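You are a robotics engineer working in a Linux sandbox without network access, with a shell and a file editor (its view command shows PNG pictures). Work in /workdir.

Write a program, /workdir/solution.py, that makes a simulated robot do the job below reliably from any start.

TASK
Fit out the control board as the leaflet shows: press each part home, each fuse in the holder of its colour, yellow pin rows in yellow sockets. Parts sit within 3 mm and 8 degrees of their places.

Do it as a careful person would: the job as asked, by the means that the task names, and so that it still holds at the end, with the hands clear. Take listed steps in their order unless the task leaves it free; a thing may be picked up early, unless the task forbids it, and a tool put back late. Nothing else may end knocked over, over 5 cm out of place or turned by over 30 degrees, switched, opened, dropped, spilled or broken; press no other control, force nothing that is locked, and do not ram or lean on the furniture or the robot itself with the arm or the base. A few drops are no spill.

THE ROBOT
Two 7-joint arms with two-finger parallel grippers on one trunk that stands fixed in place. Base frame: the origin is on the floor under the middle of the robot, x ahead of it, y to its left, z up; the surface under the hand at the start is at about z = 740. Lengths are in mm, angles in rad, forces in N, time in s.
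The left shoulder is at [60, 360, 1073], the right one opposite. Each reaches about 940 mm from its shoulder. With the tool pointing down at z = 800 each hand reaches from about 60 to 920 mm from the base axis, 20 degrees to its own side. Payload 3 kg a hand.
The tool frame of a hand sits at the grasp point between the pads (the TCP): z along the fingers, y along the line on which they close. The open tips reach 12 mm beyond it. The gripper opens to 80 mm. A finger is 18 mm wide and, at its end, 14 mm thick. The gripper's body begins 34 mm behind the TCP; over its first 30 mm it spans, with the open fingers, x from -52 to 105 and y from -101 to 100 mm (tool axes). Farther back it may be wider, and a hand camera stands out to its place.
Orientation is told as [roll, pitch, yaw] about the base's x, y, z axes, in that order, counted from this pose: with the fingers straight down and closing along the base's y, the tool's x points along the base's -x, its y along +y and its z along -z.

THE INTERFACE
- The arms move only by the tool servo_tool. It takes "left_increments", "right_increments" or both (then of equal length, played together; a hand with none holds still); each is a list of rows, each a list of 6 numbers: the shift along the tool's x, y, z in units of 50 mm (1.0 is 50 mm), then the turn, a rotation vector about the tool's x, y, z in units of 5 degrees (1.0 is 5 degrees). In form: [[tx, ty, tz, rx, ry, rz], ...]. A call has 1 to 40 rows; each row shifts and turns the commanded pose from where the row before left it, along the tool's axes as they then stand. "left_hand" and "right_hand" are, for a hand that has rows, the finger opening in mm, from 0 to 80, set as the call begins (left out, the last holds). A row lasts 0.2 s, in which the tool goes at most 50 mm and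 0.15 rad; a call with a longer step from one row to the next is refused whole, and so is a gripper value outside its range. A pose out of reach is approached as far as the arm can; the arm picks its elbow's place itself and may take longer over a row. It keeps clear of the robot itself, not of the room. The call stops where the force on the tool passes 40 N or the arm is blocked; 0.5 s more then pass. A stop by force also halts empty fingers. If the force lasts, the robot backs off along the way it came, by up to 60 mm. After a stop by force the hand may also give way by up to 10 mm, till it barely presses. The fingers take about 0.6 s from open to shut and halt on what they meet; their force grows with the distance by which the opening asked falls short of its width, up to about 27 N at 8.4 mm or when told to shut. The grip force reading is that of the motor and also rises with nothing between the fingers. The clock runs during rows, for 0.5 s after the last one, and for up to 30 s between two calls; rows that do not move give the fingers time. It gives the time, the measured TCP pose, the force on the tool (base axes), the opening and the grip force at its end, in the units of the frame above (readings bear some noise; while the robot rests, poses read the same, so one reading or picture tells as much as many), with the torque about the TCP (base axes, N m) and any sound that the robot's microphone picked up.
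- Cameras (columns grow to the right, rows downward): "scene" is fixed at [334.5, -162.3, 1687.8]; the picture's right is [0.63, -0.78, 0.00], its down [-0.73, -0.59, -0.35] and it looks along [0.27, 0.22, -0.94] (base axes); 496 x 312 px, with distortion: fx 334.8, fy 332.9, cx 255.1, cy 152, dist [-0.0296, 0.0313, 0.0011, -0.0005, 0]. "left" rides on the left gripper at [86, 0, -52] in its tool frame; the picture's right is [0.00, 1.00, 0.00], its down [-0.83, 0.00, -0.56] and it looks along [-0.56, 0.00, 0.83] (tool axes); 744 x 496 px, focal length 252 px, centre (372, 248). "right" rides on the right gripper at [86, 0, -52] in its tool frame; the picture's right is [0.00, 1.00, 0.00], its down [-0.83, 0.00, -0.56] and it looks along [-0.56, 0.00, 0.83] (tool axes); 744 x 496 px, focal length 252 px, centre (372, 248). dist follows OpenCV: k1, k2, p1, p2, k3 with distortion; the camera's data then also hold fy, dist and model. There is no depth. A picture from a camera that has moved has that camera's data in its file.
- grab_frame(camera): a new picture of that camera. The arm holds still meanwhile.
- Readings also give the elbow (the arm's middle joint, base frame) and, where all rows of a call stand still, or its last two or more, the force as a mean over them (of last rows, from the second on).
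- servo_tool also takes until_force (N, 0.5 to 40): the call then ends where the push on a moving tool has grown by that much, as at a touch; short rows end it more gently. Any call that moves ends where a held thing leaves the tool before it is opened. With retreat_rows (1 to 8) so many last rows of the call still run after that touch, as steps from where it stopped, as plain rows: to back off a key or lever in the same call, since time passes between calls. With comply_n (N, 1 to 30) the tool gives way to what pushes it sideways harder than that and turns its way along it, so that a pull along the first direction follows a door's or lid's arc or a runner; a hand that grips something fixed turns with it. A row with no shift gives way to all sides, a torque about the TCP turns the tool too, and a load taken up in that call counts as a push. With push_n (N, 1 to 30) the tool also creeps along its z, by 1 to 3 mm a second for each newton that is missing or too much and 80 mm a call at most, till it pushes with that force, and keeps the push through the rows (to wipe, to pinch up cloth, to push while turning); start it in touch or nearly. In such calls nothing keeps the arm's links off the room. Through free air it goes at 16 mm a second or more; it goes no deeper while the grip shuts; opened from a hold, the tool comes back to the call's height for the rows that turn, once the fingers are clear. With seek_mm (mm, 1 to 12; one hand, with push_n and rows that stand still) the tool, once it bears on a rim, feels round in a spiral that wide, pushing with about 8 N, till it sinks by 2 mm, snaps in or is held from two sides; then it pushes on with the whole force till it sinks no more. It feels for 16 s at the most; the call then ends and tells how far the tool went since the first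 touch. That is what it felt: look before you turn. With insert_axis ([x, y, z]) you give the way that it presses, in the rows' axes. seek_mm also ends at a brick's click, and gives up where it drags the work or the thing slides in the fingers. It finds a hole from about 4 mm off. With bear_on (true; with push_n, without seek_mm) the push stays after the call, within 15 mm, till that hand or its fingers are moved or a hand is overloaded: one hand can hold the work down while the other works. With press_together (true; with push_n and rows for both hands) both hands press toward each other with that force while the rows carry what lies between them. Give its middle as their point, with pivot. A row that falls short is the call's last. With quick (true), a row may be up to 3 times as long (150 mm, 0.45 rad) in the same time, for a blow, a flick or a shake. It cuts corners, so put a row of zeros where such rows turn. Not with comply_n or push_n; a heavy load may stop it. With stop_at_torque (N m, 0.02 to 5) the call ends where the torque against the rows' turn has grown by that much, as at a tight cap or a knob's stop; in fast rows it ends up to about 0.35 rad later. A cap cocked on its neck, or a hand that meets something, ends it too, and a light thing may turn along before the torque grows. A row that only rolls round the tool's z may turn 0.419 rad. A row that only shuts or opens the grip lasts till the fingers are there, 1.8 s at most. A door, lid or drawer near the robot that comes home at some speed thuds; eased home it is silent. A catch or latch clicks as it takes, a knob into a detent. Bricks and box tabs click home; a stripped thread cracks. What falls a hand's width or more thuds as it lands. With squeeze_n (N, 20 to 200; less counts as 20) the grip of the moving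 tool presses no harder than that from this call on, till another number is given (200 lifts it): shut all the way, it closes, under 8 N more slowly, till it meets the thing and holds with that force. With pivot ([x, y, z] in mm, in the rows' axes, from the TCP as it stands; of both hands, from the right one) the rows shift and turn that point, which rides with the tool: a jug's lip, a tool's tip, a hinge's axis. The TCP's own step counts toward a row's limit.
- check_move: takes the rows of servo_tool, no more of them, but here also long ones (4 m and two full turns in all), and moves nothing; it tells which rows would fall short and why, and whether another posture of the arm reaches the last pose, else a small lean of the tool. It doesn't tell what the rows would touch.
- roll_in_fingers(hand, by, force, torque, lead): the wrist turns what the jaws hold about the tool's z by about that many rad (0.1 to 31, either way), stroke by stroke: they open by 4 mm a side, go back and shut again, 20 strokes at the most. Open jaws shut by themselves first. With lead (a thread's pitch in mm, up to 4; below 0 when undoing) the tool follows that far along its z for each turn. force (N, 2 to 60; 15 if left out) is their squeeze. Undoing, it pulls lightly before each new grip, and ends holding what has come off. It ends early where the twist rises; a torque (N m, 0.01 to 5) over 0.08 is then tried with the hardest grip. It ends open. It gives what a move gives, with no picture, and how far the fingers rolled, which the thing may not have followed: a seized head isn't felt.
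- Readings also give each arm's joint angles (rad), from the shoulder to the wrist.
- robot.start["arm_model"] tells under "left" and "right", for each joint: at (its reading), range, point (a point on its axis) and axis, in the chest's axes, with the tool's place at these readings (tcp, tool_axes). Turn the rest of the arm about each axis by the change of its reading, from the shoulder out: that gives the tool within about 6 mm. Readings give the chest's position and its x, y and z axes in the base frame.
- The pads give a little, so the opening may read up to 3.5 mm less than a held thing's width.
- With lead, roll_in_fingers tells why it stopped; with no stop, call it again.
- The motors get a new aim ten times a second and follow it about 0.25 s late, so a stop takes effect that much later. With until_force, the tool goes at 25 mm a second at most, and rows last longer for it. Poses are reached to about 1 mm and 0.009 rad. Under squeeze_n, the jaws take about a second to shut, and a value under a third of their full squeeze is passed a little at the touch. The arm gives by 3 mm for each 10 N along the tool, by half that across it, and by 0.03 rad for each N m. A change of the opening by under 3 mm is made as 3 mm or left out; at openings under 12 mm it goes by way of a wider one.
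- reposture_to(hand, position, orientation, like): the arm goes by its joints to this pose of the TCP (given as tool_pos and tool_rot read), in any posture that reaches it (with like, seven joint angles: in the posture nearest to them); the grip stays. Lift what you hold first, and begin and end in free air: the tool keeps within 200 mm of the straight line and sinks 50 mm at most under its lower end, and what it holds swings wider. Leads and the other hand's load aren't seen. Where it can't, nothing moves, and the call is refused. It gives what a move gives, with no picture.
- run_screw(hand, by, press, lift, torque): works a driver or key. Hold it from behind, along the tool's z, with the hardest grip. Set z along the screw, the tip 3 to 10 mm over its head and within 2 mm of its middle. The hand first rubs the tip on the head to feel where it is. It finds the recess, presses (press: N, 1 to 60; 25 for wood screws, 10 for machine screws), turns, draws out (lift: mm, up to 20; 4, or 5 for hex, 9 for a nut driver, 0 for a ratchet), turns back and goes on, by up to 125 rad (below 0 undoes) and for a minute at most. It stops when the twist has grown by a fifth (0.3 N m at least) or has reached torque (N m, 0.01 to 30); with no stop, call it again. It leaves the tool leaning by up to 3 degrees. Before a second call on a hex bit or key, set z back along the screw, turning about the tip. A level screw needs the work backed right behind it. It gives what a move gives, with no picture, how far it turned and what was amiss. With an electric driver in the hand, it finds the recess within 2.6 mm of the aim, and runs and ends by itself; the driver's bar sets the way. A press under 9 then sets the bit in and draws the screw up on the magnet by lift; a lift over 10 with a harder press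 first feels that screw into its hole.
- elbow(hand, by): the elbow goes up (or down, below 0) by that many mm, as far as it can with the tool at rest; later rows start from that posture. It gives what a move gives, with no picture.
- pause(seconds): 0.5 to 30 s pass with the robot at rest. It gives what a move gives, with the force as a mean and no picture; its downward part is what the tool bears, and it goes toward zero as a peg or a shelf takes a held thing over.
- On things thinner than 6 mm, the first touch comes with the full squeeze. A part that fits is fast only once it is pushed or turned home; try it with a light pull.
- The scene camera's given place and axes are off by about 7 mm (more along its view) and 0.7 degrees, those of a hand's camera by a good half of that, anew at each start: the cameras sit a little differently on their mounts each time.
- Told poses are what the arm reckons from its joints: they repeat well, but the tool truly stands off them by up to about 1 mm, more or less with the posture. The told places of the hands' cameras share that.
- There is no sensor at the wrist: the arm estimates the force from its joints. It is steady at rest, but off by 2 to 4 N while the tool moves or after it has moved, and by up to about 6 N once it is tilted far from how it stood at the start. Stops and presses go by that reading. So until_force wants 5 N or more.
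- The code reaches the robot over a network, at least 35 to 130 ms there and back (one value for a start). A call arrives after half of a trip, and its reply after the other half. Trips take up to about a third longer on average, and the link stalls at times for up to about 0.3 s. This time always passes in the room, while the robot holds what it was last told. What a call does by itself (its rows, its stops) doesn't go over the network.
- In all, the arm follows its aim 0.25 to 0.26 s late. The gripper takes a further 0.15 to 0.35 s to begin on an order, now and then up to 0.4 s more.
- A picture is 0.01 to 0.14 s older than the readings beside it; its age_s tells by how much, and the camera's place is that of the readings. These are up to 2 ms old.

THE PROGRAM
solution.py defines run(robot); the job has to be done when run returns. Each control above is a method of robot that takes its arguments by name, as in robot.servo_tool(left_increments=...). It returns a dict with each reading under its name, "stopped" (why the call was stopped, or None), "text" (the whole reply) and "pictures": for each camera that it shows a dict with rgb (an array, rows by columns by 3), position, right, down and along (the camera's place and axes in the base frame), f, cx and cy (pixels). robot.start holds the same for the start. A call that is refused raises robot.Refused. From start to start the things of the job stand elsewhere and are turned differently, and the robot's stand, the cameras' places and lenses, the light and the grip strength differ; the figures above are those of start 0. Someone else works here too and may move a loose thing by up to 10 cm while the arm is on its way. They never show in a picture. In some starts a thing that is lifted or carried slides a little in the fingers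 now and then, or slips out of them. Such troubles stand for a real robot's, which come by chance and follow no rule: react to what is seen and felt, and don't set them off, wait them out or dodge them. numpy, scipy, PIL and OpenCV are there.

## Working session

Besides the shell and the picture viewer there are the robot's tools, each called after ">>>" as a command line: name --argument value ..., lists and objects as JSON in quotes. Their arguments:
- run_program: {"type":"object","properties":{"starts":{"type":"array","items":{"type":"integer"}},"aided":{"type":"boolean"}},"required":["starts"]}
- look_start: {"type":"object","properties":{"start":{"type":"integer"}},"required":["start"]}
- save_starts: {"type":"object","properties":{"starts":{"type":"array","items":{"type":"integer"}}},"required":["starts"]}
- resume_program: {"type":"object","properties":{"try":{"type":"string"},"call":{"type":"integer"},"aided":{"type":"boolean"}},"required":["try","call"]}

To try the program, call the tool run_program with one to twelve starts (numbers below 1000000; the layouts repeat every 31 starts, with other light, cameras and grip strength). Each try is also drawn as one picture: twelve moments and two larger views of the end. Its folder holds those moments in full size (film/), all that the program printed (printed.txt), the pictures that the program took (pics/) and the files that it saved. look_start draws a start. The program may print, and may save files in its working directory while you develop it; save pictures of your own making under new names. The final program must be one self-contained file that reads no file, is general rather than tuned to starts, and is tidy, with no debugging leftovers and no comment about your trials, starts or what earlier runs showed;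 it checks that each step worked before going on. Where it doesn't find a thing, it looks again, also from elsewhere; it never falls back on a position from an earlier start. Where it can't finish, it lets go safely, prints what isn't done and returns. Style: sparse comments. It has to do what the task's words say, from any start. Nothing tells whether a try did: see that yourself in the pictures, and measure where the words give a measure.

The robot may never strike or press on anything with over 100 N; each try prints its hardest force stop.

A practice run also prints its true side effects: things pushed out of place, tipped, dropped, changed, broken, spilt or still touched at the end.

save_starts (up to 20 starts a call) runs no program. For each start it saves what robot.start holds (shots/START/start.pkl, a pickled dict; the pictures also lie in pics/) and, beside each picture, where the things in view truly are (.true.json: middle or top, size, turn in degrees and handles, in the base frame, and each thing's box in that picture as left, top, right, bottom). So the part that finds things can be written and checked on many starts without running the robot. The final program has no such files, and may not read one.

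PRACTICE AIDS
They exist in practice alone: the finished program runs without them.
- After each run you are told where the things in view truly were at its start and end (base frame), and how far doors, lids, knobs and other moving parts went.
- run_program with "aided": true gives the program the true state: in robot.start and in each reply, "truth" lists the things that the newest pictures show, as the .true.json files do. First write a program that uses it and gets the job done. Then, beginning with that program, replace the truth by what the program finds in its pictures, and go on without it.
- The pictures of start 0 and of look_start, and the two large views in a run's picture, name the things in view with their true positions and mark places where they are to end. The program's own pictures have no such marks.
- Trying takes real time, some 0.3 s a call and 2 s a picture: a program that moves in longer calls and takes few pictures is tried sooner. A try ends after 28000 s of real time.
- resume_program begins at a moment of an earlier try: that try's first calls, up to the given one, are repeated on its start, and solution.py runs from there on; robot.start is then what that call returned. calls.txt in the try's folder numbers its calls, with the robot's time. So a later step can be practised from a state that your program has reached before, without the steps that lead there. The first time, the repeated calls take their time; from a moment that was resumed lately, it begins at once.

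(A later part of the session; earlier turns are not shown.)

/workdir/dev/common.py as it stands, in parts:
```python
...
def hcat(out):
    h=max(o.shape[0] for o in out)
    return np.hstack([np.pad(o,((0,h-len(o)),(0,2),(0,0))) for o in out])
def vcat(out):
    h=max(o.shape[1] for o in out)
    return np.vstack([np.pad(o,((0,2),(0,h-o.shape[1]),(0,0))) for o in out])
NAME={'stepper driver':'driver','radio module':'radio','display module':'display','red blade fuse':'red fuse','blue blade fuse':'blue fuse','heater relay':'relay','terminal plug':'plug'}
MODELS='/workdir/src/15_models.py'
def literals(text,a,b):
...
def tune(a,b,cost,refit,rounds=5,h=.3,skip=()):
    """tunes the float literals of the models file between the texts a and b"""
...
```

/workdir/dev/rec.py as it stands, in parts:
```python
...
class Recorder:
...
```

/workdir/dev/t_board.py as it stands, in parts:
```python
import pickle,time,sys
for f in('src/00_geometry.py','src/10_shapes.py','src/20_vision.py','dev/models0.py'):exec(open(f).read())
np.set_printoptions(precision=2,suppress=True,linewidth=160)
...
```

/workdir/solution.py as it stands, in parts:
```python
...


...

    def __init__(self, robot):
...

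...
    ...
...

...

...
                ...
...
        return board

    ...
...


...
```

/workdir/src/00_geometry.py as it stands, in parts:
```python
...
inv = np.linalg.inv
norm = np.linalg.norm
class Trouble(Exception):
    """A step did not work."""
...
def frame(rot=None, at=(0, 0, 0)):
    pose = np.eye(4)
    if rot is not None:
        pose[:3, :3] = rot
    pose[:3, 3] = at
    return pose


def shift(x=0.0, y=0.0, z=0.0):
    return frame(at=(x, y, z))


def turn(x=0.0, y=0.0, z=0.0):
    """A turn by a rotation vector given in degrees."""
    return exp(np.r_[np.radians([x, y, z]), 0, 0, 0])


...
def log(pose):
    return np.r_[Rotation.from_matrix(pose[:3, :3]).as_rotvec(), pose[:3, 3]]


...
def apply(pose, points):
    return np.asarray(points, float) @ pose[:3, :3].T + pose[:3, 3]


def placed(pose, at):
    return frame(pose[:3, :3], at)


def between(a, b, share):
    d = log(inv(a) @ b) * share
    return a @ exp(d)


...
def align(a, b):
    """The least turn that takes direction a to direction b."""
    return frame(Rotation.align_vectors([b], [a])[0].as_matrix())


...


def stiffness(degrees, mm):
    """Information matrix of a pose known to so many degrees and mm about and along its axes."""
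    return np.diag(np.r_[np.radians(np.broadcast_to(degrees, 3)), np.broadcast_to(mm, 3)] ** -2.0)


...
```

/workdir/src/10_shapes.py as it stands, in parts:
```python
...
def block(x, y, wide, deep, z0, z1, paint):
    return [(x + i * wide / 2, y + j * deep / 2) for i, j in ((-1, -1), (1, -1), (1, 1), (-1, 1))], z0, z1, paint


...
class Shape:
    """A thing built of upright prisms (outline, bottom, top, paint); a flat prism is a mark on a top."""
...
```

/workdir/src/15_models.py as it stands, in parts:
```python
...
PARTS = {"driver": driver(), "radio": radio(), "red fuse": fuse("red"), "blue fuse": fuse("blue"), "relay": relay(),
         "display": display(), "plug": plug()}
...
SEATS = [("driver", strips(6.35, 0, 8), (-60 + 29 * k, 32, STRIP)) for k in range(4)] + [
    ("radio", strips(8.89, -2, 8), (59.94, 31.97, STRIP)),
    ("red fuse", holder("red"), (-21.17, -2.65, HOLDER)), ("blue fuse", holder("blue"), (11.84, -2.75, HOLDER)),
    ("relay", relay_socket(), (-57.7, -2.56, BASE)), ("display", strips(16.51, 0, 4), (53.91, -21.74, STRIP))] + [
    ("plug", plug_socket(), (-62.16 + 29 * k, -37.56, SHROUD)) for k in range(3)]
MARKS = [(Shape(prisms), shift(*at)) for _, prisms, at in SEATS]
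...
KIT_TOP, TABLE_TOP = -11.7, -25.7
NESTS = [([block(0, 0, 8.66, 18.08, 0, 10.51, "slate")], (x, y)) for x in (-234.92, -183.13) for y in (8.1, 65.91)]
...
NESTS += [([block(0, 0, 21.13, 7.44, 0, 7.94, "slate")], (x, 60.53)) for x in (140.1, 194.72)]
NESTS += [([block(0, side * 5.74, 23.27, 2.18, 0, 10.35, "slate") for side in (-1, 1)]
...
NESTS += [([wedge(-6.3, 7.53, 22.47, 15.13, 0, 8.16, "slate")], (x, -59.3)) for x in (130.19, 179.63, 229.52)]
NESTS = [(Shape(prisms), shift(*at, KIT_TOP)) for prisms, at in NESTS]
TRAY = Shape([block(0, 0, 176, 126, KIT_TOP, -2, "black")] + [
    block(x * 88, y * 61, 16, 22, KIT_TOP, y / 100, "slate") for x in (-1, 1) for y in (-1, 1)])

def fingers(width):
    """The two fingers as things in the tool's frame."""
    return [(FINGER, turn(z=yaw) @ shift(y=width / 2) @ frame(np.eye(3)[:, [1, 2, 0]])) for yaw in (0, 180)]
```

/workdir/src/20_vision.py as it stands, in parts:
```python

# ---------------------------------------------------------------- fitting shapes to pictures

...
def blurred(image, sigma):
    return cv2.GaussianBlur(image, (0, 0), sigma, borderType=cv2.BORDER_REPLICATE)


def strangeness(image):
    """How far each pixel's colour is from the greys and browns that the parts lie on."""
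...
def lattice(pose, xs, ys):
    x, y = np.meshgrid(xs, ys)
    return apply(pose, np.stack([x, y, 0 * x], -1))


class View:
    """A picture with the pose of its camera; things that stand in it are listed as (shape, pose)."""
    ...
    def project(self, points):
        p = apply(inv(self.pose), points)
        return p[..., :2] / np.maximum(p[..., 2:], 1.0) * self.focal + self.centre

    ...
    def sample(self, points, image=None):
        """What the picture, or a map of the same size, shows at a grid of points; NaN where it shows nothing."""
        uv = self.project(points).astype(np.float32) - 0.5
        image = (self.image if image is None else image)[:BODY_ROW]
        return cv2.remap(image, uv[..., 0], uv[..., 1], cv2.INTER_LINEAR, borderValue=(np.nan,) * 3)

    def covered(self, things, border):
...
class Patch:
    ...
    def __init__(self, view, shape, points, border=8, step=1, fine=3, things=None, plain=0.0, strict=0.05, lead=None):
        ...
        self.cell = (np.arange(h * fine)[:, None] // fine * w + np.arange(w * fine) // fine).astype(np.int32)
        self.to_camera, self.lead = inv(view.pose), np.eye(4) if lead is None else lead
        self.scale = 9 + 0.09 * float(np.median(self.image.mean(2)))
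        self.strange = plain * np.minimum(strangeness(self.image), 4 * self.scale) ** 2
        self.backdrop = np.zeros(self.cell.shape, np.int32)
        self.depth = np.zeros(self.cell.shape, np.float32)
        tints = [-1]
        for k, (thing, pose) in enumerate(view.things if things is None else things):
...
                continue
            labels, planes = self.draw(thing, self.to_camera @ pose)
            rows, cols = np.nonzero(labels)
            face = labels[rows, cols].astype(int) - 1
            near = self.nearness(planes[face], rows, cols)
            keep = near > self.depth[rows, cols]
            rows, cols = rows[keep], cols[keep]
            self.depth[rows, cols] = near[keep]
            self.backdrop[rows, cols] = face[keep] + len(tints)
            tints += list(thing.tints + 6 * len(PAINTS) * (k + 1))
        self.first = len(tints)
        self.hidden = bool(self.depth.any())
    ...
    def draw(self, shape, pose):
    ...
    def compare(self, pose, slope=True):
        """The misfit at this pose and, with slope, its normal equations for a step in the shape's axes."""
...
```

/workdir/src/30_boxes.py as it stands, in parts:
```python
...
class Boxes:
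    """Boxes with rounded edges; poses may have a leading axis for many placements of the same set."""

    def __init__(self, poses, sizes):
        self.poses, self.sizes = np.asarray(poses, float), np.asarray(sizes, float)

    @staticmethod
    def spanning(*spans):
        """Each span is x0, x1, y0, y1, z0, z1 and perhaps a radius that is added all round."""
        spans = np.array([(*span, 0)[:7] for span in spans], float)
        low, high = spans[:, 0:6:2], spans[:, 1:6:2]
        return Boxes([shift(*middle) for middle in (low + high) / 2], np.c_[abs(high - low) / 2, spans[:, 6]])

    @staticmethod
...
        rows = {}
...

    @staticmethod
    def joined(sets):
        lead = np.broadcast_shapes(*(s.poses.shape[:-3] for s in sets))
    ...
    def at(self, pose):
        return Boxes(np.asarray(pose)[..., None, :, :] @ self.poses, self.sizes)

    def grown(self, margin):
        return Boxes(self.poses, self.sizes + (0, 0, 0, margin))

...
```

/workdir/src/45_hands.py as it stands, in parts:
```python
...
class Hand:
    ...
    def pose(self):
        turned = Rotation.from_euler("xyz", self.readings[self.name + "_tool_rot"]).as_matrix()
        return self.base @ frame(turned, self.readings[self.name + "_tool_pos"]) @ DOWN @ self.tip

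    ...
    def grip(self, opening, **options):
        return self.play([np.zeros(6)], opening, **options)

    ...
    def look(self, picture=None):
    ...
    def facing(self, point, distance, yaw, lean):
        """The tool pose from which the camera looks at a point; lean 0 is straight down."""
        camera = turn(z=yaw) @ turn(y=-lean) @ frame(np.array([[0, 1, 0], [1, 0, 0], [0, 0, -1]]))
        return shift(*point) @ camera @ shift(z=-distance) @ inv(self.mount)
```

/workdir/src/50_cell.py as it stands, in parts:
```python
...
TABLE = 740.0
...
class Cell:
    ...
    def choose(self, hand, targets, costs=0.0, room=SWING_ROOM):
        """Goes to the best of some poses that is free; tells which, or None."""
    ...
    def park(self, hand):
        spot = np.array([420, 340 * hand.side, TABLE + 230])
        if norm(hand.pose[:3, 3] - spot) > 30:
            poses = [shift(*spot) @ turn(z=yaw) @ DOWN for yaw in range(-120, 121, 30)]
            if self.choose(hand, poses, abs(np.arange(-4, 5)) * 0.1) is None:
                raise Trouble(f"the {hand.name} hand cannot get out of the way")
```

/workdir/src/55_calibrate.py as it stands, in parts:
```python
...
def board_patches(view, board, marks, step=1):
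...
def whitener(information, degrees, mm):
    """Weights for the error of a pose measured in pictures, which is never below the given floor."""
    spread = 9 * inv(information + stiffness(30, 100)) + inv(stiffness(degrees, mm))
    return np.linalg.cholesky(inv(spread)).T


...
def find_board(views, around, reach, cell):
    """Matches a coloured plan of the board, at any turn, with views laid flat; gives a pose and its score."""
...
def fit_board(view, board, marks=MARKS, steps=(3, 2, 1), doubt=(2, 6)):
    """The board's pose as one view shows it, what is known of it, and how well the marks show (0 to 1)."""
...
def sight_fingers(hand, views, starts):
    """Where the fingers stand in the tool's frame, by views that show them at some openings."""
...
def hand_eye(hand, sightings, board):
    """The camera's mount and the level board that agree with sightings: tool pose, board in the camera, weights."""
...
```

```bash
cd /workdir
python - <<'E'
p='src/15_models.py';s=open(p).read()
a=s.index('NESTS += [([block(0, 0, 12.96');b=s.index('NESTS += [([block(0, 0, 21.')
s=s[:a]+'''NESTS += [([block(0, 0, 13.4, 23.2, 0, 10.5, "slate")], (-127.6, 66.2)),
          ([block(0, 0, 28.5, 23.2, 0, 10.5, "slate")], (-134.7, -2.6))]
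'''+s[b:]
open(p,'w').write(s)

p='src/20_vision.py';s=open(p).read()
s=s.replace('''            labels, planes = self.draw(thing, self.to_camera @ pose)
            rows, cols = np.nonzero(labels)
''','''            middle = apply(self.to_camera @ pose, thing.centre)
            slant = np.hypot(1, middle[:2] / max(middle[2], 1))
            span = thing.radius * slant * view.focal / max(middle[2] - thing.radius, 1)
            if (abs(view.project(apply(pose, thing.centre)) - (low + high) / 2) > (high - low) / 2 + span).any():
                continue
            labels, planes = self.draw(thing, self.to_camera @ pose)
            rows, cols = np.nonzero(labels)
''')
open(p,'w').write(s)

p='src/30_boxes.py';s=open(p).read()
s=s.replace('''    @staticmethod
    def joined(''','''    @staticmethod
    def around(shape):
        """The solids of a shape; rows of pins and fins count as one."""
        rows = {}
        for low, high in zip(shape.low, shape.high):
            if high[2] > low[2]:
                rows.setdefault((low[0], high[0], low[2], high[2]), []).extend((low[1], high[1]))
        return Boxes.spanning(*((x0, x1, min(ys), max(ys), z0, z1) for (x0, x1, z0, z1), ys in rows.items()))

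    @staticmethod
    def joined(''')
open(p,'w').write(s)
p='src/15_models.py';s=open(p).read()
s=s.replace('''block(x * 88, y * 61, 16, 22, KIT_TOP, 0, "slate")''','''block(x * 88, y * 61, 16, 22, KIT_TOP, y / 100, "slate")''')
open(p,'w').write(s)
E
cat > src/60_bench.py <<'E'


# ---------------------------------------------------------------- getting to know the bench

FIXTURES = Boxes.joined(
    [Boxes.spanning((-900, 900, -420, 700, -200, TABLE_TOP), (-270, 270, -110, 110, TABLE_TOP, KIT_TOP),
                    (-88, 88, -63, 63, KIT_TOP, 0.5),
                    *((x * 78, x * 97, y * 49, y * 73, KIT_TOP, 1.5) for x in (-1, 1) for y in (-1, 1)))]
    + [Boxes.around(shape).at(lead) for shape, lead in NESTS + MARKS[:len(SEATS)]])


def leaflet_boxes(foot, half=215):
    """The room of a leaflet that leans back from a foot line along x."""
    return Boxes.spanning((-half, half, 0, 120, -20, 330)).at(foot @ turn(x=-LEAFLET_LEAN))


LEAFLET_LEAN = 35


class Bench(Cell):
    """Finds the board, sets the cameras right and learns what stands around."""

    def __init__(self, robot):
        super().__init__(robot)
        self.robot, self.board, self.seated = robot, None, {}
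        self.leaflet, self.clutter = None, []

    def set_board(self, board, doubt=0.0):
        self.board = board
        leaflet = self.leaflet or leaflet_boxes(board @ shift(0, 130, TABLE_TOP), 330)
        seated = [part.kind.boxes.at(self.seat(k)) for k, part in self.seated.items()]
        self.fixed = Boxes.joined([FIXTURES.at(board).grown(doubt), leaflet] + self.clutter + seated)

    def seat(self, k):
        return self.board @ MARKS[k][1]

    def things(self, without=None):
        known = [(shape, self.board @ lead) for shape, lead in NESTS + MARKS + [(TRAY, np.eye(4))]]
        known += [(part.kind.shape, self.seat(k)) for k, part in self.seated.items()]
        return known + [(part.kind.shape, part.pose) for part in self.loose if part is not without]

    def glance(self, hand, point, distance, yaw, lean):
        """Looks at a point from about there; None if the hand cannot get near such a pose."""
        changes = np.array(list(product((0, 15, 35, 70), (0, -25, 25, -55, 55), (0, -10, 12, 26, 40))))
        poses = [hand.facing(point, distance + d, yaw + y, lean + tip) for d, y, tip in changes]
        if self.choose(hand, poses, abs(changes) @ (0.04, 0.04, 0.06)) is not None:
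            return hand.look()

    def locate_board(self, views):
        for attempt, hand in enumerate(self.hands * 3):
            board, score = find_board(views, (640, 0), 280, 3)
            if score > 0.35:
                return self.set_board(board, 15)
            self.park(hand.other)
            view = self.glance(hand, (620, hand.side * 60 * attempt, TABLE), 380, 0, 25)
            views = [view] if view else views
        raise Trouble("the board is not to be seen")

    def calibrate(self, hand):
        """Sets a hand's camera by its fingers and by the board; gives the board's pose as this arm finds it."""
        hand.grip(46)
        views = [self.glance(hand, (330, 200 * hand.side, TABLE), 210, 0, 5) or hand.look()]
        hand.grip(14)
        views.append(hand.look())
        table = views[0].image[60:300, 220:520].reshape(-1, 3)
        tint = np.median((table + 1) / (table.mean(1, keepdims=True) + 1), 0)
        hand.gain = 1 / np.clip(tint, 0.8, 1.25)
        starts = [shift(a / 2, b, a * 0.87) for a, b in product((-5, 0, 5), (-4, 0, 4))]
        hand.mount = inv(sight_fingers(hand, views, starts)) @ hand.mount
        hand.grip(0)
        sightings, board, side = [], self.board, hand.side
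        for distance, yaw, lean in ((190, 0, 10), (150, -55 * side, 28), (140, 0, 34), (145, 0, 5), (150, 60, 26),
                                    (150, 110, 22), (170, 30, 18), (170, -30, 18), (210, 0, 25)):
            view = self.glance(hand, board[:3, 3], distance, yaw, lean) if len(sightings) < 6 else None
            if view is None:
                continue
            seen, information, gain = fit_board(view, board) if sightings else (board, None, 0)
            if gain < 0.08:
                seen, information, gain = fit_board(view, find_board([view], board[:3, 3], 50, 2)[0])
            if gain > 0.08:
                if len(sightings) == 1:
                    hand.blur = min((0.35, 0.5, 0.7, 0.9, 1.2, 1.5), key=lambda blur: misfit_at(view, seen, blur))
                sightings.append((view.tool, inv(view.pose) @ seen, whitener(information, 0.1, 0.3)))
                board = seen if len(sightings) == 1 else board
                self.set_board(board, 3)
        if len(sightings) < 3:
            raise Trouble(f"the {hand.name} camera does not make out the board")
        hand.mount, board = hand_eye(hand, sightings, board)
        hand.tip = sight_fingers(hand, views, [np.eye(4), shift(y=-1.5), shift(y=1.5)])
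        hand.mount = inv(hand.tip) @ hand.mount
        return board

    def prepare(self):
        self.locate_board([hand.look(self.robot.start["pictures"][hand.name]) for hand in self.hands])
        boards = []
        for hand in self.hands:
            self.park(hand.other)
            boards.append(self.calibrate(hand))
        self.set_board(level(between(*boards, 0.5)))
        for hand, board in zip(self.hands, boards):
            hand.base = shift(*(self.board - board)[:3, 3])
            hand.aim = hand.pose

    def sweep(self, hand):
        """Views of the half of the bench on this hand's side."""
        self.park(hand.other)
        hand.grip(0)
        spots = (40, -90, -20, 8), (160, -90, 20, 8), (280, -80, -10, 8), (280, 100, 25, 22), (170, 110, -25, 22), (
            50, 120, 20, 22)
        views = [self.glance(hand, apply(self.board, (-x * hand.side, y, KIT_TOP)), 185, -yaw * hand.side, lean)
                 for x, y, yaw, lean in spots]
        return [view for view in views if view]
E
cat >> src/55_calibrate.py <<'E'


def misfit_at(view, board, blur):
    view.blur = blur
    return sum(patch.compare(board, False)[0] for patch in board_patches(view, board, MARKS))
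E
python - <<'E'
p='/workdir/src/00_geometry.py';s=open(p).read()
s=s.replace('''def stiffness(''','''def level(pose):
    return placed(align(pose[:3, 2], (0, 0, 1)) @ pose, pose[:3, 3])


def stiffness(''')
open(p,'w').write(s)
E
cat > dev/x3.py <<'E'
def pack(v,h,**k):return dict(im=np.clip(v.image/h.gain+.5,0,255).astype('u1'),gain=h.gain,pose=v.pose,tool=v.tool,width=v.width,blur=v.blur,f=v.focal,hand=h.name,**k)
def run(robot):
    R=Recorder(robot);b=Bench(R);out=dict(sweep=[],close=[]);tr={}
    def note():
        for t in R.truth:tr[(t['name'],tuple(np.round(np.array(t['centre'])/4)))]=t
    note()
    try:
        b.prepare();print('t',b.hands[0].readings['t'],b.board[:3,3],*[(h.base[:3,3],h.tip[:3,3],h.blur,h.gain) for h in b.hands])
        b.clutter=[Boxes.spanning((380,640,-130,130,-26,90)).at(b.board)];b.set_board(b.board)
        for h in b.hands[::-1]:
            for v in b.sweep(h):out['sweep'].append(pack(v,h))
        for n,k,r in R.log:
            if isinstance(r,dict):R.truth=r.get('truth') or [];note()
        out.update(board=b.board,truth=list(tr.values()))
        for h in b.hands:
            b.park(h.other);h.grip(80)
            for t in sorted(tr.values(),key=lambda t:t['centre'][1]):
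                p=np.array(t['centre'])
                if t.get('size',[99])[0]<40 and (p[1]-b.board[1,3]+.1)*h.side>0:
                    for yaw,lean in((-45,26),(45,26)):
                        v=b.glance(h,p,105,yaw,lean)
                        if v:out['close'].append(pack(v,h,t=t))
    finally:pickle.dump(out,open('log.pkl','wb'))
    print([(n,round(r['t'])) for n,k,r in R.log if isinstance(r,dict) and r.get('stopped')],[r for n,k,r in R.log if isinstance(r,str)],len(out['sweep']),len(out['close']))
E
./build.sh dev/rec.py dev/x3.py
```

```text
(no output)
```

>>> run_program --starts '[2]' --aided true

```text
start 2: the program ran to its end; ended at 184 s after 143 calls; force stops 0; side effects: none; picture: runs/013_start2/film.png
truly, at the start (base frame, mm): stepper driver middle [744.0, 181.0, 761.0], turned -77.0 degrees; stepper driver middle [760.0, 137.0, 761.0], turned 153.0 degrees; stepper driver middle [648.0, 220.0, 761.0], turned 157.0 degrees; stepper driver middle [678.0, 329.0, 747.0], turned -97.0 degrees; radio module middle [754.0, 43.0, 761.0], turned 103.0 degrees; display module middle [763.0, 251.0, 754.0], turned 8.0 degrees; red blade fuse middle [791.0, 89.0, 742.0], turned 74.0 degrees; blue blade fuse middle [653.0, -194.0, 756.0], turned 152.0 degrees; heater relay middle [725.0, -274.0, 748.0], turned -66.0 degrees; terminal plug middle [694.0, -269.0, 752.0], turned -17.0 degrees; terminal plug middle [673.0, -305.0, 746.0], turned -37.0 degrees; terminal plug middle [748.0, -231.0, 760.0], turned 66.0 degrees; teal t-shirt middle [642.0, -483.0, 784.0], its own corners (two of the hem, then the upper outer ends) [[650.0, -577.0, 743.0], [623.0, -473.0, 742.0], [771.0, -564.0, 752.0], [583.0, -552.0, 741.0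]], the middle of its top edge [675.0, -373.0, 745.0], 12% lying open; control board middle [655.0, 10.0, 765.0], turned -90.0 degrees; control kit board middle [655.0, 10.0, 753.0], turned -90.0 degrees
truly, at the end (base frame, mm): stepper driver middle [744.0, 181.0, 761.0], turned -77.0 degrees; stepper driver middle [760.0, 137.0, 761.0], turned 153.0 degrees; stepper driver middle [648.0, 220.0, 761.0], turned 157.0 degrees; stepper driver middle [678.0, 329.0, 747.0], turned -97.0 degrees; radio module middle [754.0, 43.0, 761.0], turned 103.0 degrees; display module middle [763.0, 251.0, 754.0], turned 8.0 degrees; red blade fuse middle [791.0, 89.0, 742.0], turned 74.0 degrees; blue blade fuse middle [653.0, -194.0, 756.0], turned 152.0 degrees; heater relay middle [725.0, -274.0, 748.0], turned -66.0 degrees; terminal plug middle [694.0, -269.0, 752.0], turned -17.0 degrees; terminal plug middle [673.0, -305.0, 746.0], turned -37.0 degrees; terminal plug middle [748.0, -231.0, 760.0], turned 66.0 degrees; control board middle [655.0, 10.0, 765.0], turned -90.0 degrees; control kit board middle [655.0, 10.0, 753.0], turned -90.0 degrees; teal t-shirt middle [642.0, -483.0, 784.0], its own corners (two of the hem, then the upper outer ends) [[650.0, -577.0, 743.0], [623.0, -473.0, 742.0], [771.0, -564.0, 752.0], [583.0, -552.0, 741.0]], the middle of its top edge [675.0, -373.0, 745.0], 12% lying open; controller leaflet middle [937.0, 78.0, 873.0], turned -90.0 degrees
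t 69.7 [654.22   9.82 766.13] (array([ 1.11,  0.34, -0.31]), array([ 1.86,  0.16, -0.33]), 0.7, array([0.98, 0.99, 1.02], dtype=float32)) (array([-1.11, -0.34,  0.31]), array([-0.86,  0.61,  0.52]), 0.9, array([0.99, 1.  , 1.01], dtype=float32))
[] [] 12 24
```

>>> run_program --starts '[3,6,7,10,14,17]' --aided true

```text
start 3: the program ran to its end; ended at 184 s after 140 calls; force stops 0; side effects: none; picture: runs/014_start3/film.png
truly, at the start (base frame, mm): stepper driver middle [713.0, 263.0, 761.0], turned -44.0 degrees; stepper driver middle [838.0, 33.0, 750.0], turned -2.0 degrees; stepper driver middle [855.0, 273.0, 747.0], turned 59.0 degrees; stepper driver middle [727.0, 223.0, 761.0], turned -174.0 degrees; radio module middle [775.0, 259.0, 763.0], turned 173.0 degrees; display module middle [805.0, 16.0, 761.0], turned 80.0 degrees; red blade fuse middle [833.0, -144.0, 742.0], turned -170.0 degrees; blue blade fuse middle [651.0, -192.0, 756.0], turned 5.0 degrees; heater relay middle [598.0, 72.0, 762.0], turned -149.0 degrees; terminal plug middle [765.0, -227.0, 760.0], turned 135.0 degrees; terminal plug middle [743.0, -283.0, 746.0], turned 159.0 degrees; terminal plug middle [597.0, -110.0, 760.0], turned 154.0 degrees; control board middle [705.0, 10.0, 765.0], turned -90.0 degrees; control kit board middle [705.0, 10.0, 753.0], turned -90.0 degrees; teal t-shirt middle [692.0, -483.0, 784.0], its own corners (two of the hem, then the upper outer ends) [[700.0, -577.0, 743.0], [673.0, -473.0, 742.0], [821.0, -564.0, 752.0], [633.0, -552.0, 741.0]], the middle of its top edge [725.0, -373.0, 745.0], 12% lying open
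truly, at the end (base frame, mm): stepper driver middle [713.0, 263.0, 761.0], turned -44.0 degrees; stepper driver middle [838.0, 33.0, 750.0], turned -2.0 degrees; stepper driver middle [855.0, 273.0, 747.0], turned 59.0 degrees; stepper driver middle [727.0, 223.0, 761.0], turned -174.0 degrees; radio module middle [775.0, 259.0, 763.0], turned 173.0 degrees; display module middle [805.0, 16.0, 761.0], turned 80.0 degrees; red blade fuse middle [833.0, -144.0, 742.0], turned -170.0 degrees; blue blade fuse middle [651.0, -192.0, 756.0], turned 5.0 degrees; heater relay middle [598.0, 72.0, 762.0], turned -149.0 degrees; terminal plug middle [765.0, -227.0, 760.0], turned 135.0 degrees; terminal plug middle [743.0, -283.0, 746.0], turned 159.0 degrees; terminal plug middle [597.0, -110.0, 760.0], turned 154.0 degrees; control board middle [705.0, 10.0, 765.0], turned -90.0 degrees; control kit board middle [705.0, 10.0, 753.0], turned -90.0 degrees; teal t-shirt middle [692.0, -483.0, 784.0], its own corners (two of the hem, then the upper outer ends) [[700.0, -577.0, 743.0], [673.0, -473.0, 742.0], [821.0, -564.0, 752.0], [633.0, -552.0, 741.0]], the middle of its top edge [725.0, -373.0, 745.0], 12% lying open; controller leaflet middle [982.0, 103.0, 873.0], turned -92.0 degrees
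t 65.3 [704.94   9.66 766.52] (array([-0.22, -0.54,  0.14]), array([-0.09,  0.87, -0.22]), 0.5, array([0.87, 0.99, 1.2 ], dtype=float32)) (array([ 0.22,  0.54, -0.14]), array([ 0.73, -0.64, -0.02]), 0.35, array([0.87, 0.99, 1.18], dtype=float32))
[] [] 12 24

start 6: the program ran to its end; ended at 186 s after 140 calls; force stops 0; side effects: none; picture: runs/014_start6/film.png
truly, at the start (base frame, mm): stepper driver middle [756.0, 136.0, 761.0], turned -31.0 degrees; stepper driver middle [675.0, 197.0, 747.0], turned 147.0 degrees; stepper driver middle [808.0, 60.0, 747.0], turned -75.0 degrees; stepper driver middle [752.0, 226.0, 747.0], turned 160.0 degrees; radio module middle [813.0, -99.0, 747.0], turned 42.0 degrees; display module middle [762.0, -144.0, 754.0], turned -166.0 degrees; red blade fuse middle [786.0, -195.0, 742.0], turned 113.0 degrees; blue blade fuse middle [567.0, -173.0, 756.0], turned 114.0 degrees; heater relay middle [551.0, -62.0, 762.0], turned -109.0 degrees; terminal plug middle [572.0, 71.0, 760.0], turned -132.0 degrees; terminal plug middle [678.0, -398.0, 746.0], turned 7.0 degrees; terminal plug middle [722.0, -373.0, 746.0], turned 53.0 degrees; control board middle [655.0, -90.0, 765.0], turned -90.0 degrees; control kit board middle [655.0, -90.0, 753.0], turned -90.0 degrees; controller leaflet middle [939.0, -71.0, 873.0], turned -89.0 degrees; teal t-shirt middle [642.0, -583.0, 784.0], its own corners (two of the hem, then the upper outer ends) [[651.0, -677.0, 743.0], [623.0, -573.0, 742.0], [771.0, -664.0, 752.0], [583.0, -652.0, 741.0]], the middle of its top edge [675.0, -473.0, 745.0], 12% lying open
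truly, at the end (base frame, mm): stepper driver middle [756.0, 136.0, 761.0], turned -31.0 degrees; stepper driver middle [675.0, 197.0, 747.0], turned 147.0 degrees; stepper driver middle [808.0, 60.0, 747.0], turned -75.0 degrees; stepper driver middle [752.0, 226.0, 747.0], turned 160.0 degrees; radio module middle [813.0, -99.0, 747.0], turned 42.0 degrees; display module middle [762.0, -144.0, 754.0], turned -166.0 degrees; red blade fuse middle [786.0, -195.0, 742.0], turned 113.0 degrees; blue blade fuse middle [567.0, -173.0, 756.0], turned 114.0 degrees; heater relay middle [551.0, -62.0, 762.0], turned -109.0 degrees; terminal plug middle [572.0, 71.0, 760.0], turned -132.0 degrees; controller leaflet middle [939.0, -71.0, 873.0], turned -89.0 degrees; control board middle [655.0, -90.0, 765.0], turned -90.0 degrees; control kit board middle [655.0, -90.0, 753.0], turned -90.0 degrees
t 76.2 [654.81 -90.07 766.68] (array([-1.2 ,  0.12, -0.31]), array([-1.37, -0.39, -0.72]), 0.7, array([0.93, 0.99, 1.1 ], dtype=float32)) (array([ 1.2 , -0.12,  0.31]), array([ 1.56,  0.28, -0.31]), 0.5, array([0.96, 0.99, 1.06], dtype=float32))
[] [] 12 24

start 7: the program ran to its end; ended at 175 s after 130 calls; force stops 0; side effects: none; picture: runs/014_start7/film.png
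truly, at the start (base frame, mm): stepper driver middle [866.0, 61.0, 750.0], turned 74.0 degrees; stepper driver middle [789.0, 108.0, 761.0], turned 155.0 degrees; stepper driver middle [790.0, 288.0, 761.0], turned -90.0 degrees; stepper driver middle [750.0, 225.0, 761.0], turned 121.0 degrees; radio module middle [865.0, 298.0, 747.0], turned 92.0 degrees; display module middle [763.0, -70.0, 762.0], turned -135.0 degrees; red blade fuse middle [831.0, 224.0, 742.0], turned 7.0 degrees; blue blade fuse middle [698.0, -218.0, 742.0], turned -2.0 degrees; heater relay middle [762.0, -238.0, 751.0], turned 155.0 degrees; terminal plug middle [726.0, -176.0, 760.0], turned 143.0 degrees; terminal plug middle [615.0, -82.0, 760.0], turned -118.0 degrees; terminal plug middle [575.0, -35.0, 751.0], turned -75.0 degrees; teal t-shirt middle [692.0, -433.0, 784.0], its own corners (two of the hem, then the upper outer ends) [[701.0, -527.0, 743.0], [673.0, -423.0, 742.0], [821.0, -514.0, 752.0], [633.0, -502.0, 741.0]], the middle of its top edge [725.0, -323.0, 745.0], 12% lying open; control board middle [705.0, 60.0, 765.0], turned -90.0 degrees; control kit board middle [705.0, 60.0, 753.0], turned -90.0 degrees
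truly, at the end (base frame, mm): stepper driver middle [866.0, 61.0, 750.0], turned 74.0 degrees; stepper driver middle [789.0, 108.0, 761.0], turned 155.0 degrees; stepper driver middle [790.0, 288.0, 761.0], turned -90.0 degrees; stepper driver middle [750.0, 225.0, 761.0], turned 121.0 degrees; radio module middle [865.0, 298.0, 747.0], turned 92.0 degrees; display module middle [763.0, -70.0, 762.0], turned -135.0 degrees; red blade fuse middle [831.0, 224.0, 742.0], turned 7.0 degrees; blue blade fuse middle [698.0, -218.0, 742.0], turned -2.0 degrees; heater relay middle [762.0, -238.0, 751.0], turned 155.0 degrees; terminal plug middle [726.0, -176.0, 760.0], turned 143.0 degrees; terminal plug middle [615.0, -82.0, 760.0], turned -118.0 degrees; terminal plug middle [575.0, -35.0, 751.0], turned -75.0 degrees; control board middle [705.0, 60.0, 765.0], turned -90.0 degrees; control kit board middle [705.0, 60.0, 753.0], turned -90.0 degrees; controller leaflet middle [976.0, 25.0, 873.0], turned -91.0 degrees; teal t-shirt middle [692.0, -433.0, 784.0], its own corners (two of the hem, then the upper outer ends) [[701.0, -527.0, 743.0], [673.0, -423.0, 742.0], [821.0, -514.0, 752.0], [633.0, -502.0, 741.0]], the middle of its top edge [725.0, -323.0, 745.0], 12% lying open
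t 52.3 [705.06  59.54 765.94] (array([-0.48, -0.85,  0.34]), array([-0.54,  0.75,  0.11]), 0.35, array([0.85, 1.01, 1.2 ], dtype=float32)) (array([ 0.48,  0.85, -0.34]), array([ 0.61, -0.94, -0.18]), 0.7, array([0.87, 1.01, 1.16], dtype=float32))
[] [] 12 24

start 10: the program ran to its end; ended at 187 s after 143 calls; force stops 0; side effects: none; picture: runs/014_start10/film.png
truly, at the start (base frame, mm): stepper driver middle [757.0, 279.0, 761.0], turned 140.0 degrees; stepper driver middle [664.0, 260.0, 761.0], turned -23.0 degrees; stepper driver middle [667.0, 317.0, 761.0], turned 41.0 degrees; stepper driver middle [753.0, 88.0, 761.0], turned 93.0 degrees; radio module middle [796.0, 184.0, 747.0], turned 74.0 degrees; display module middle [706.0, 365.0, 747.0], turned -84.0 degrees; red blade fuse middle [737.0, -55.0, 756.0], turned 149.0 degrees; blue blade fuse middle [690.0, -165.0, 756.0], turned -179.0 degrees; heater relay middle [490.0, -27.0, 748.0], turned -86.0 degrees; terminal plug middle [529.0, -158.0, 751.0], turned -70.0 degrees; terminal plug middle [596.0, -241.0, 746.0], turned -70.0 degrees; terminal plug middle [599.0, -148.0, 760.0], turned -111.0 degrees; teal t-shirt middle [642.0, -433.0, 784.0], its own corners (two of the hem, then the upper outer ends) [[651.0, -527.0, 743.0], [623.0, -423.0, 742.0], [771.0, -514.0, 752.0], [583.0, -502.0, 741.0]], the middle of its top edge [675.0, -323.0, 745.0], 12% lying open; control board middle [655.0, 60.0, 765.0], turned -90.0 degrees; control kit board middle [655.0, 60.0, 753.0], turned -90.0 degrees
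truly, at the end (base frame, mm): stepper driver middle [757.0, 279.0, 761.0], turned 140.0 degrees; stepper driver middle [664.0, 260.0, 761.0], turned -23.0 degrees; stepper driver middle [667.0, 317.0, 761.0], turned 41.0 degrees; stepper driver middle [753.0, 88.0, 761.0], turned 93.0 degrees; radio module middle [796.0, 184.0, 747.0], turned 74.0 degrees; display module middle [706.0, 365.0, 747.0], turned -84.0 degrees; red blade fuse middle [737.0, -55.0, 756.0], turned 149.0 degrees; blue blade fuse middle [690.0, -165.0, 756.0], turned -179.0 degrees; heater relay middle [490.0, -27.0, 748.0], turned -86.0 degrees; terminal plug middle [529.0, -158.0, 751.0], turned -70.0 degrees; terminal plug middle [596.0, -241.0, 746.0], turned -70.0 degrees; terminal plug middle [599.0, -148.0, 760.0], turned -111.0 degrees; control board middle [655.0, 60.0, 765.0], turned -90.0 degrees; control kit board middle [655.0, 60.0, 753.0], turned -90.0 degrees; controller leaflet middle [925.0, 9.0, 873.0], turned -86.0 degrees; teal t-shirt middle [642.0, -433.0, 784.0], its own corners (two of the hem, then the upper outer ends) [[651.0, -527.0, 743.0], [623.0, -423.0, 742.0], [771.0, -514.0, 752.0], [583.0, -502.0, 741.0]], the middle of its top edge [675.0, -323.0, 745.0], 12% lying open
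t 68.9 [654.05  60.17 765.95] (array([-0.53,  0.86,  0.14]), array([-0.4 , -0.83, -0.01]), 0.9, array([0.97, 1.01, 1.02], dtype=float32)) (array([ 0.53, -0.86, -0.14]), array([ 0.77,  1.38, -0.15]), 0.7, array([0.97, 1.01, 1.03], dtype=float32))
[] [] 12 24

start 14: the program ran to its end; ended at 180 s after 144 calls; force stops 0; side effects: none; picture: runs/014_start14/film.png
truly, at the start (base frame, mm): stepper driver middle [759.0, 49.0, 761.0], turned 79.0 degrees; stepper driver middle [714.0, 368.0, 747.0], turned 92.0 degrees; stepper driver middle [707.0, 259.0, 761.0], turned -22.0 degrees; stepper driver middle [679.0, 192.0, 761.0], turned 18.0 degrees; radio module middle [778.0, 201.0, 747.0], turned -5.0 degrees; display module middle [781.0, 270.0, 747.0], turned -82.0 degrees; red blade fuse middle [745.0, 121.0, 756.0], turned 124.0 degrees; blue blade fuse middle [532.0, -94.0, 749.0], turned 94.0 degrees; heater relay middle [561.0, -49.0, 762.0], turned -123.0 degrees; terminal plug middle [696.0, -102.0, 760.0], turned 85.0 degrees; terminal plug middle [696.0, -223.0, 746.0], turned 2.0 degrees; terminal plug middle [566.0, -140.0, 760.0], turned 89.0 degrees; teal t-shirt middle [642.0, -433.0, 784.0], its own corners (two of the hem, then the upper outer ends) [[651.0, -527.0, 743.0], [623.0, -423.0, 742.0], [771.0, -514.0, 752.0], [583.0, -502.0, 741.0]], the middle of its top edge [675.0, -323.0, 745.0], 12% lying open; control board middle [655.0, 60.0, 765.0], turned -90.0 degrees; control kit board middle [655.0, 60.0, 753.0], turned -90.0 degrees
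truly, at the end (base frame, mm): stepper driver middle [759.0, 49.0, 761.0], turned 79.0 degrees; stepper driver middle [714.0, 368.0, 747.0], turned 92.0 degrees; stepper driver middle [707.0, 259.0, 761.0], turned -22.0 degrees; stepper driver middle [679.0, 192.0, 761.0], turned 18.0 degrees; radio module middle [778.0, 201.0, 747.0], turned -5.0 degrees; display module middle [781.0, 270.0, 747.0], turned -82.0 degrees; red blade fuse middle [745.0, 121.0, 756.0], turned 124.0 degrees; heater relay middle [561.0, -49.0, 762.0], turned -123.0 degrees; control board middle [655.0, 60.0, 765.0], turned -90.0 degrees; control kit board middle [655.0, 60.0, 753.0], turned -90.0 degrees; controller leaflet middle [938.0, 55.0, 873.0], turned -91.0 degrees
t 65.0 [654.69  59.62 766.99] (array([-0.51, -1.  , -0.5 ]), array([-0.84,  1.04, -0.67]), 0.9, array([0.93, 1.01, 1.07], dtype=float32)) (array([0.51, 1.  , 0.5 ]), array([ 0.49, -0.75, -0.49]), 0.5, array([0.99, 1.01, 1.01], dtype=float32))
[] [] 12 24

start 17: the program ran to its end; ended at 171 s after 135 calls; force stops 0; side effects: none; picture: runs/014_start17/film.png
truly, at the start (base frame, mm): stepper driver middle [849.0, 189.0, 747.0], turned 43.0 degrees; stepper driver middle [809.0, 160.0, 761.0], turned -163.0 degrees; stepper driver middle [728.0, 242.0, 751.0], turned 93.0 degrees; stepper driver middle [722.0, -175.0, 761.0], turned -168.0 degrees; radio module middle [859.0, -200.0, 747.0], turned -153.0 degrees; display module middle [805.0, -89.0, 761.0], turned 88.0 degrees; red blade fuse middle [790.0, -26.0, 756.0], turned -93.0 degrees; blue blade fuse middle [791.0, -266.0, 756.0], turned 65.0 degrees; heater relay middle [617.0, -264.0, 762.0], turned -72.0 degrees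; terminal plug middle [727.0, -349.0, 746.0], turned 108.0 degrees; terminal plug middle [640.0, 105.0, 760.0], turned -10.0 degrees; terminal plug middle [556.0, -357.0, 748.0], turned -15.0 degrees; teal t-shirt middle [692.0, -533.0, 784.0], its own corners (two of the hem, then the upper outer ends) [[701.0, -627.0, 743.0], [673.0, -523.0, 742.0], [821.0, -614.0, 752.0], [633.0, -602.0, 741.0]], the middle of its top edge [725.0, -423.0, 745.0], 12% lying open; control board middle [705.0, -40.0, 765.0], turned -90.0 degrees; control kit board middle [705.0, -40.0, 753.0], turned -90.0 degrees
truly, at the end (base frame, mm): stepper driver middle [849.0, 189.0, 747.0], turned 43.0 degrees; stepper driver middle [809.0, 160.0, 761.0], turned -163.0 degrees; stepper driver middle [728.0, 242.0, 751.0], turned 93.0 degrees; radio module middle [859.0, -200.0, 747.0], turned -153.0 degrees; display module middle [805.0, -89.0, 761.0], turned 88.0 degrees; red blade fuse middle [790.0, -26.0, 756.0], turned -93.0 degrees; terminal plug middle [640.0, 105.0, 760.0], turned -10.0 degrees; terminal plug middle [556.0, -357.0, 748.0], turned -15.0 degrees; control board middle [705.0, -40.0, 765.0], turned -90.0 degrees; control kit board middle [705.0, -40.0, 753.0], turned -90.0 degrees; controller leaflet middle [964.0, 75.0, 873.0], turned -88.0 degrees; teal t-shirt middle [692.0, -533.0, 784.0], its own corners (two of the hem, then the upper outer ends) [[701.0, -627.0, 743.0], [673.0, -523.0, 742.0], [821.0, -614.0, 752.0], [633.0, -602.0, 741.0]], the middle of its top edge [725.0, -423.0, 745.0], 12% lying open
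t 55.3 [704.95 -40.28 766.26] (array([ 0.34, -0.91, -0.03]), array([0.52, 1.08, 0.08]), 0.35, array([0.83, 1.01, 1.23], dtype=float32)) (array([-0.34,  0.91,  0.03]), array([-0.76, -0.95,  0.08]), 0.7, array([0.91, 1.  , 1.1 ], dtype=float32))
[] [] 12 24
```

```bash
cd /workdir
sed -i 's/^KIT_TOP, TABLE_TOP = .*/KIT_TOP, TABLE_TOP = -12.2, -26.2/; s/NESTS = \[(Shape(prisms), shift(\*at, KIT_TOP))/NESTS = [(Shape(prisms), shift(*at, KIT_TOP + 0.4))/' src/15_models.py
cat > src/65_parts.py <<'E'


# ---------------------------------------------------------------- finding the parts

KIT_EDGE = Shape([block(0, y, 540, 1, TABLE_TOP, KIT_TOP, "grey") for y in (-110, 110)]
                 + [block(x, 0, 1, 220, TABLE_TOP, KIT_TOP, "grey") for x in (-270, 270)])
PLAN_X, PLAN_Y = np.arange(-440, 440, 1.5), np.arange(-330, 240, 1.5)


def floor_under(points):
    """Height of the table or the kit board under points, in the board's frame."""
    return np.where((abs(points[..., 0]) < 270) & (abs(points[..., 1]) < 110), KIT_TOP, TABLE_TOP)


def evidence(views, board, known):
    """A plan of the bench that is high where the views agree on something coloured or sharp-edged."""
    plan = lattice(np.eye(4), PLAN_X, PLAN_Y)
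    plan[..., 2] = floor_under(plan) + 6
    points, total, weights = apply(board, plan), 0, 1e-6
    for view in views:
        light = np.log(blurred(view.image, 0.9) + 25)
        edges = np.hypot(cv2.Sobel(light, -1, 1, 0), cv2.Sobel(light, -1, 0, 1)).max(2)
        edges = np.clip(edges * 2 - 0.7, 0, 1) * ~view.covered([(KIT_EDGE, board)], 4)
        colour = np.clip(strangeness(blurred(view.image, 1)) / (8 + 0.12 * view.image.mean(2)) - 0.6, 0, 1)
        odd = np.maximum(cv2.morphologyEx(edges, cv2.MORPH_CLOSE, np.ones((7, 7))), colour).astype(np.float32)
        odd[view.covered(known, 4)] = 0
        odd[view.covered(view.things, 5)] = np.nan
        flat = view.sample(points, odd)
        weight = (200 / norm(points - view.pose[:3, 3], axis=2)) ** 5 * np.isfinite(flat)
        total, weights = total + np.nan_to_num(flat) * weight, weights + weight
    return total / (weights + 0.1), plan
E
cat > dev/sv.py <<'E'
exec(open('/workdir/dev/common.py').read())
RUNS=['013_start2']+[f'014_start{s}' for s in(3,6,7,10,14,17)]
def unpack(p):
    v=View((p['im']*p['gain']).astype('f4'),p['pose'],p['f'],(372,248),p['blur']);v.tool,v.width=p['tool'],p['width'];v.things=[(s,v.tool@l) for s,l in fingers(v.width)];v.t=p.get('t');v.hand=p['hand'];return v
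def load(run):
    d=pickle.load(open(f'/workdir/runs/{run}/log.pkl','rb'));s=run.split('start')[1]
    class R:start=pickle.load(open(f'/workdir/shots/{s}/start.pkl','rb'))
    b=globals().get('Job',globals().get('Finder',Bench))(R);b.set_board(d['board']);b.truth=[t for t in d['truth'] if t['name'] in NAME];b.all=d['truth']
    return b,[unpack(p) for p in d['sweep']],[unpack(p) for p in d['close']]
def mosaic(vs,pts):
    t=w=0
    for v in vs:
        im=v.image.copy();im[v.covered(v.things,4)]=np.nan;f=v.sample(pts,im);k=(200/norm(pts-v.pose[:3,3],axis=2,keepdims=True))**12*np.isfinite(f);t=t+np.nan_to_num(f)*k;w=w+k
    return np.clip(t/(w+1e-12),0,255).astype('u1')[...,::-1]
E
cat > dev/t_ev.py <<'E'
exec(open('/workdir/dev/sv.py').read())
def one(r):
    b,vs,cl=load(r);t=time.time();e,plan=evidence(vs,b.board,b.things());print(round(time.time()-t,1))
    return hcat([mosaic(vs,apply(b.board,plan))[::-1],np.dstack([(e*255).astype('u1')]*3)[::-1]])
with Pool(2) as p:cv2.imwrite('v/a.png',vcat(p.map(one,[RUNS[k] for k in(0,3,4)])))
E
export OMP_NUM_THREADS=1; python dev/t_ev.py
```

```text
0.7
0.7
0.6
```

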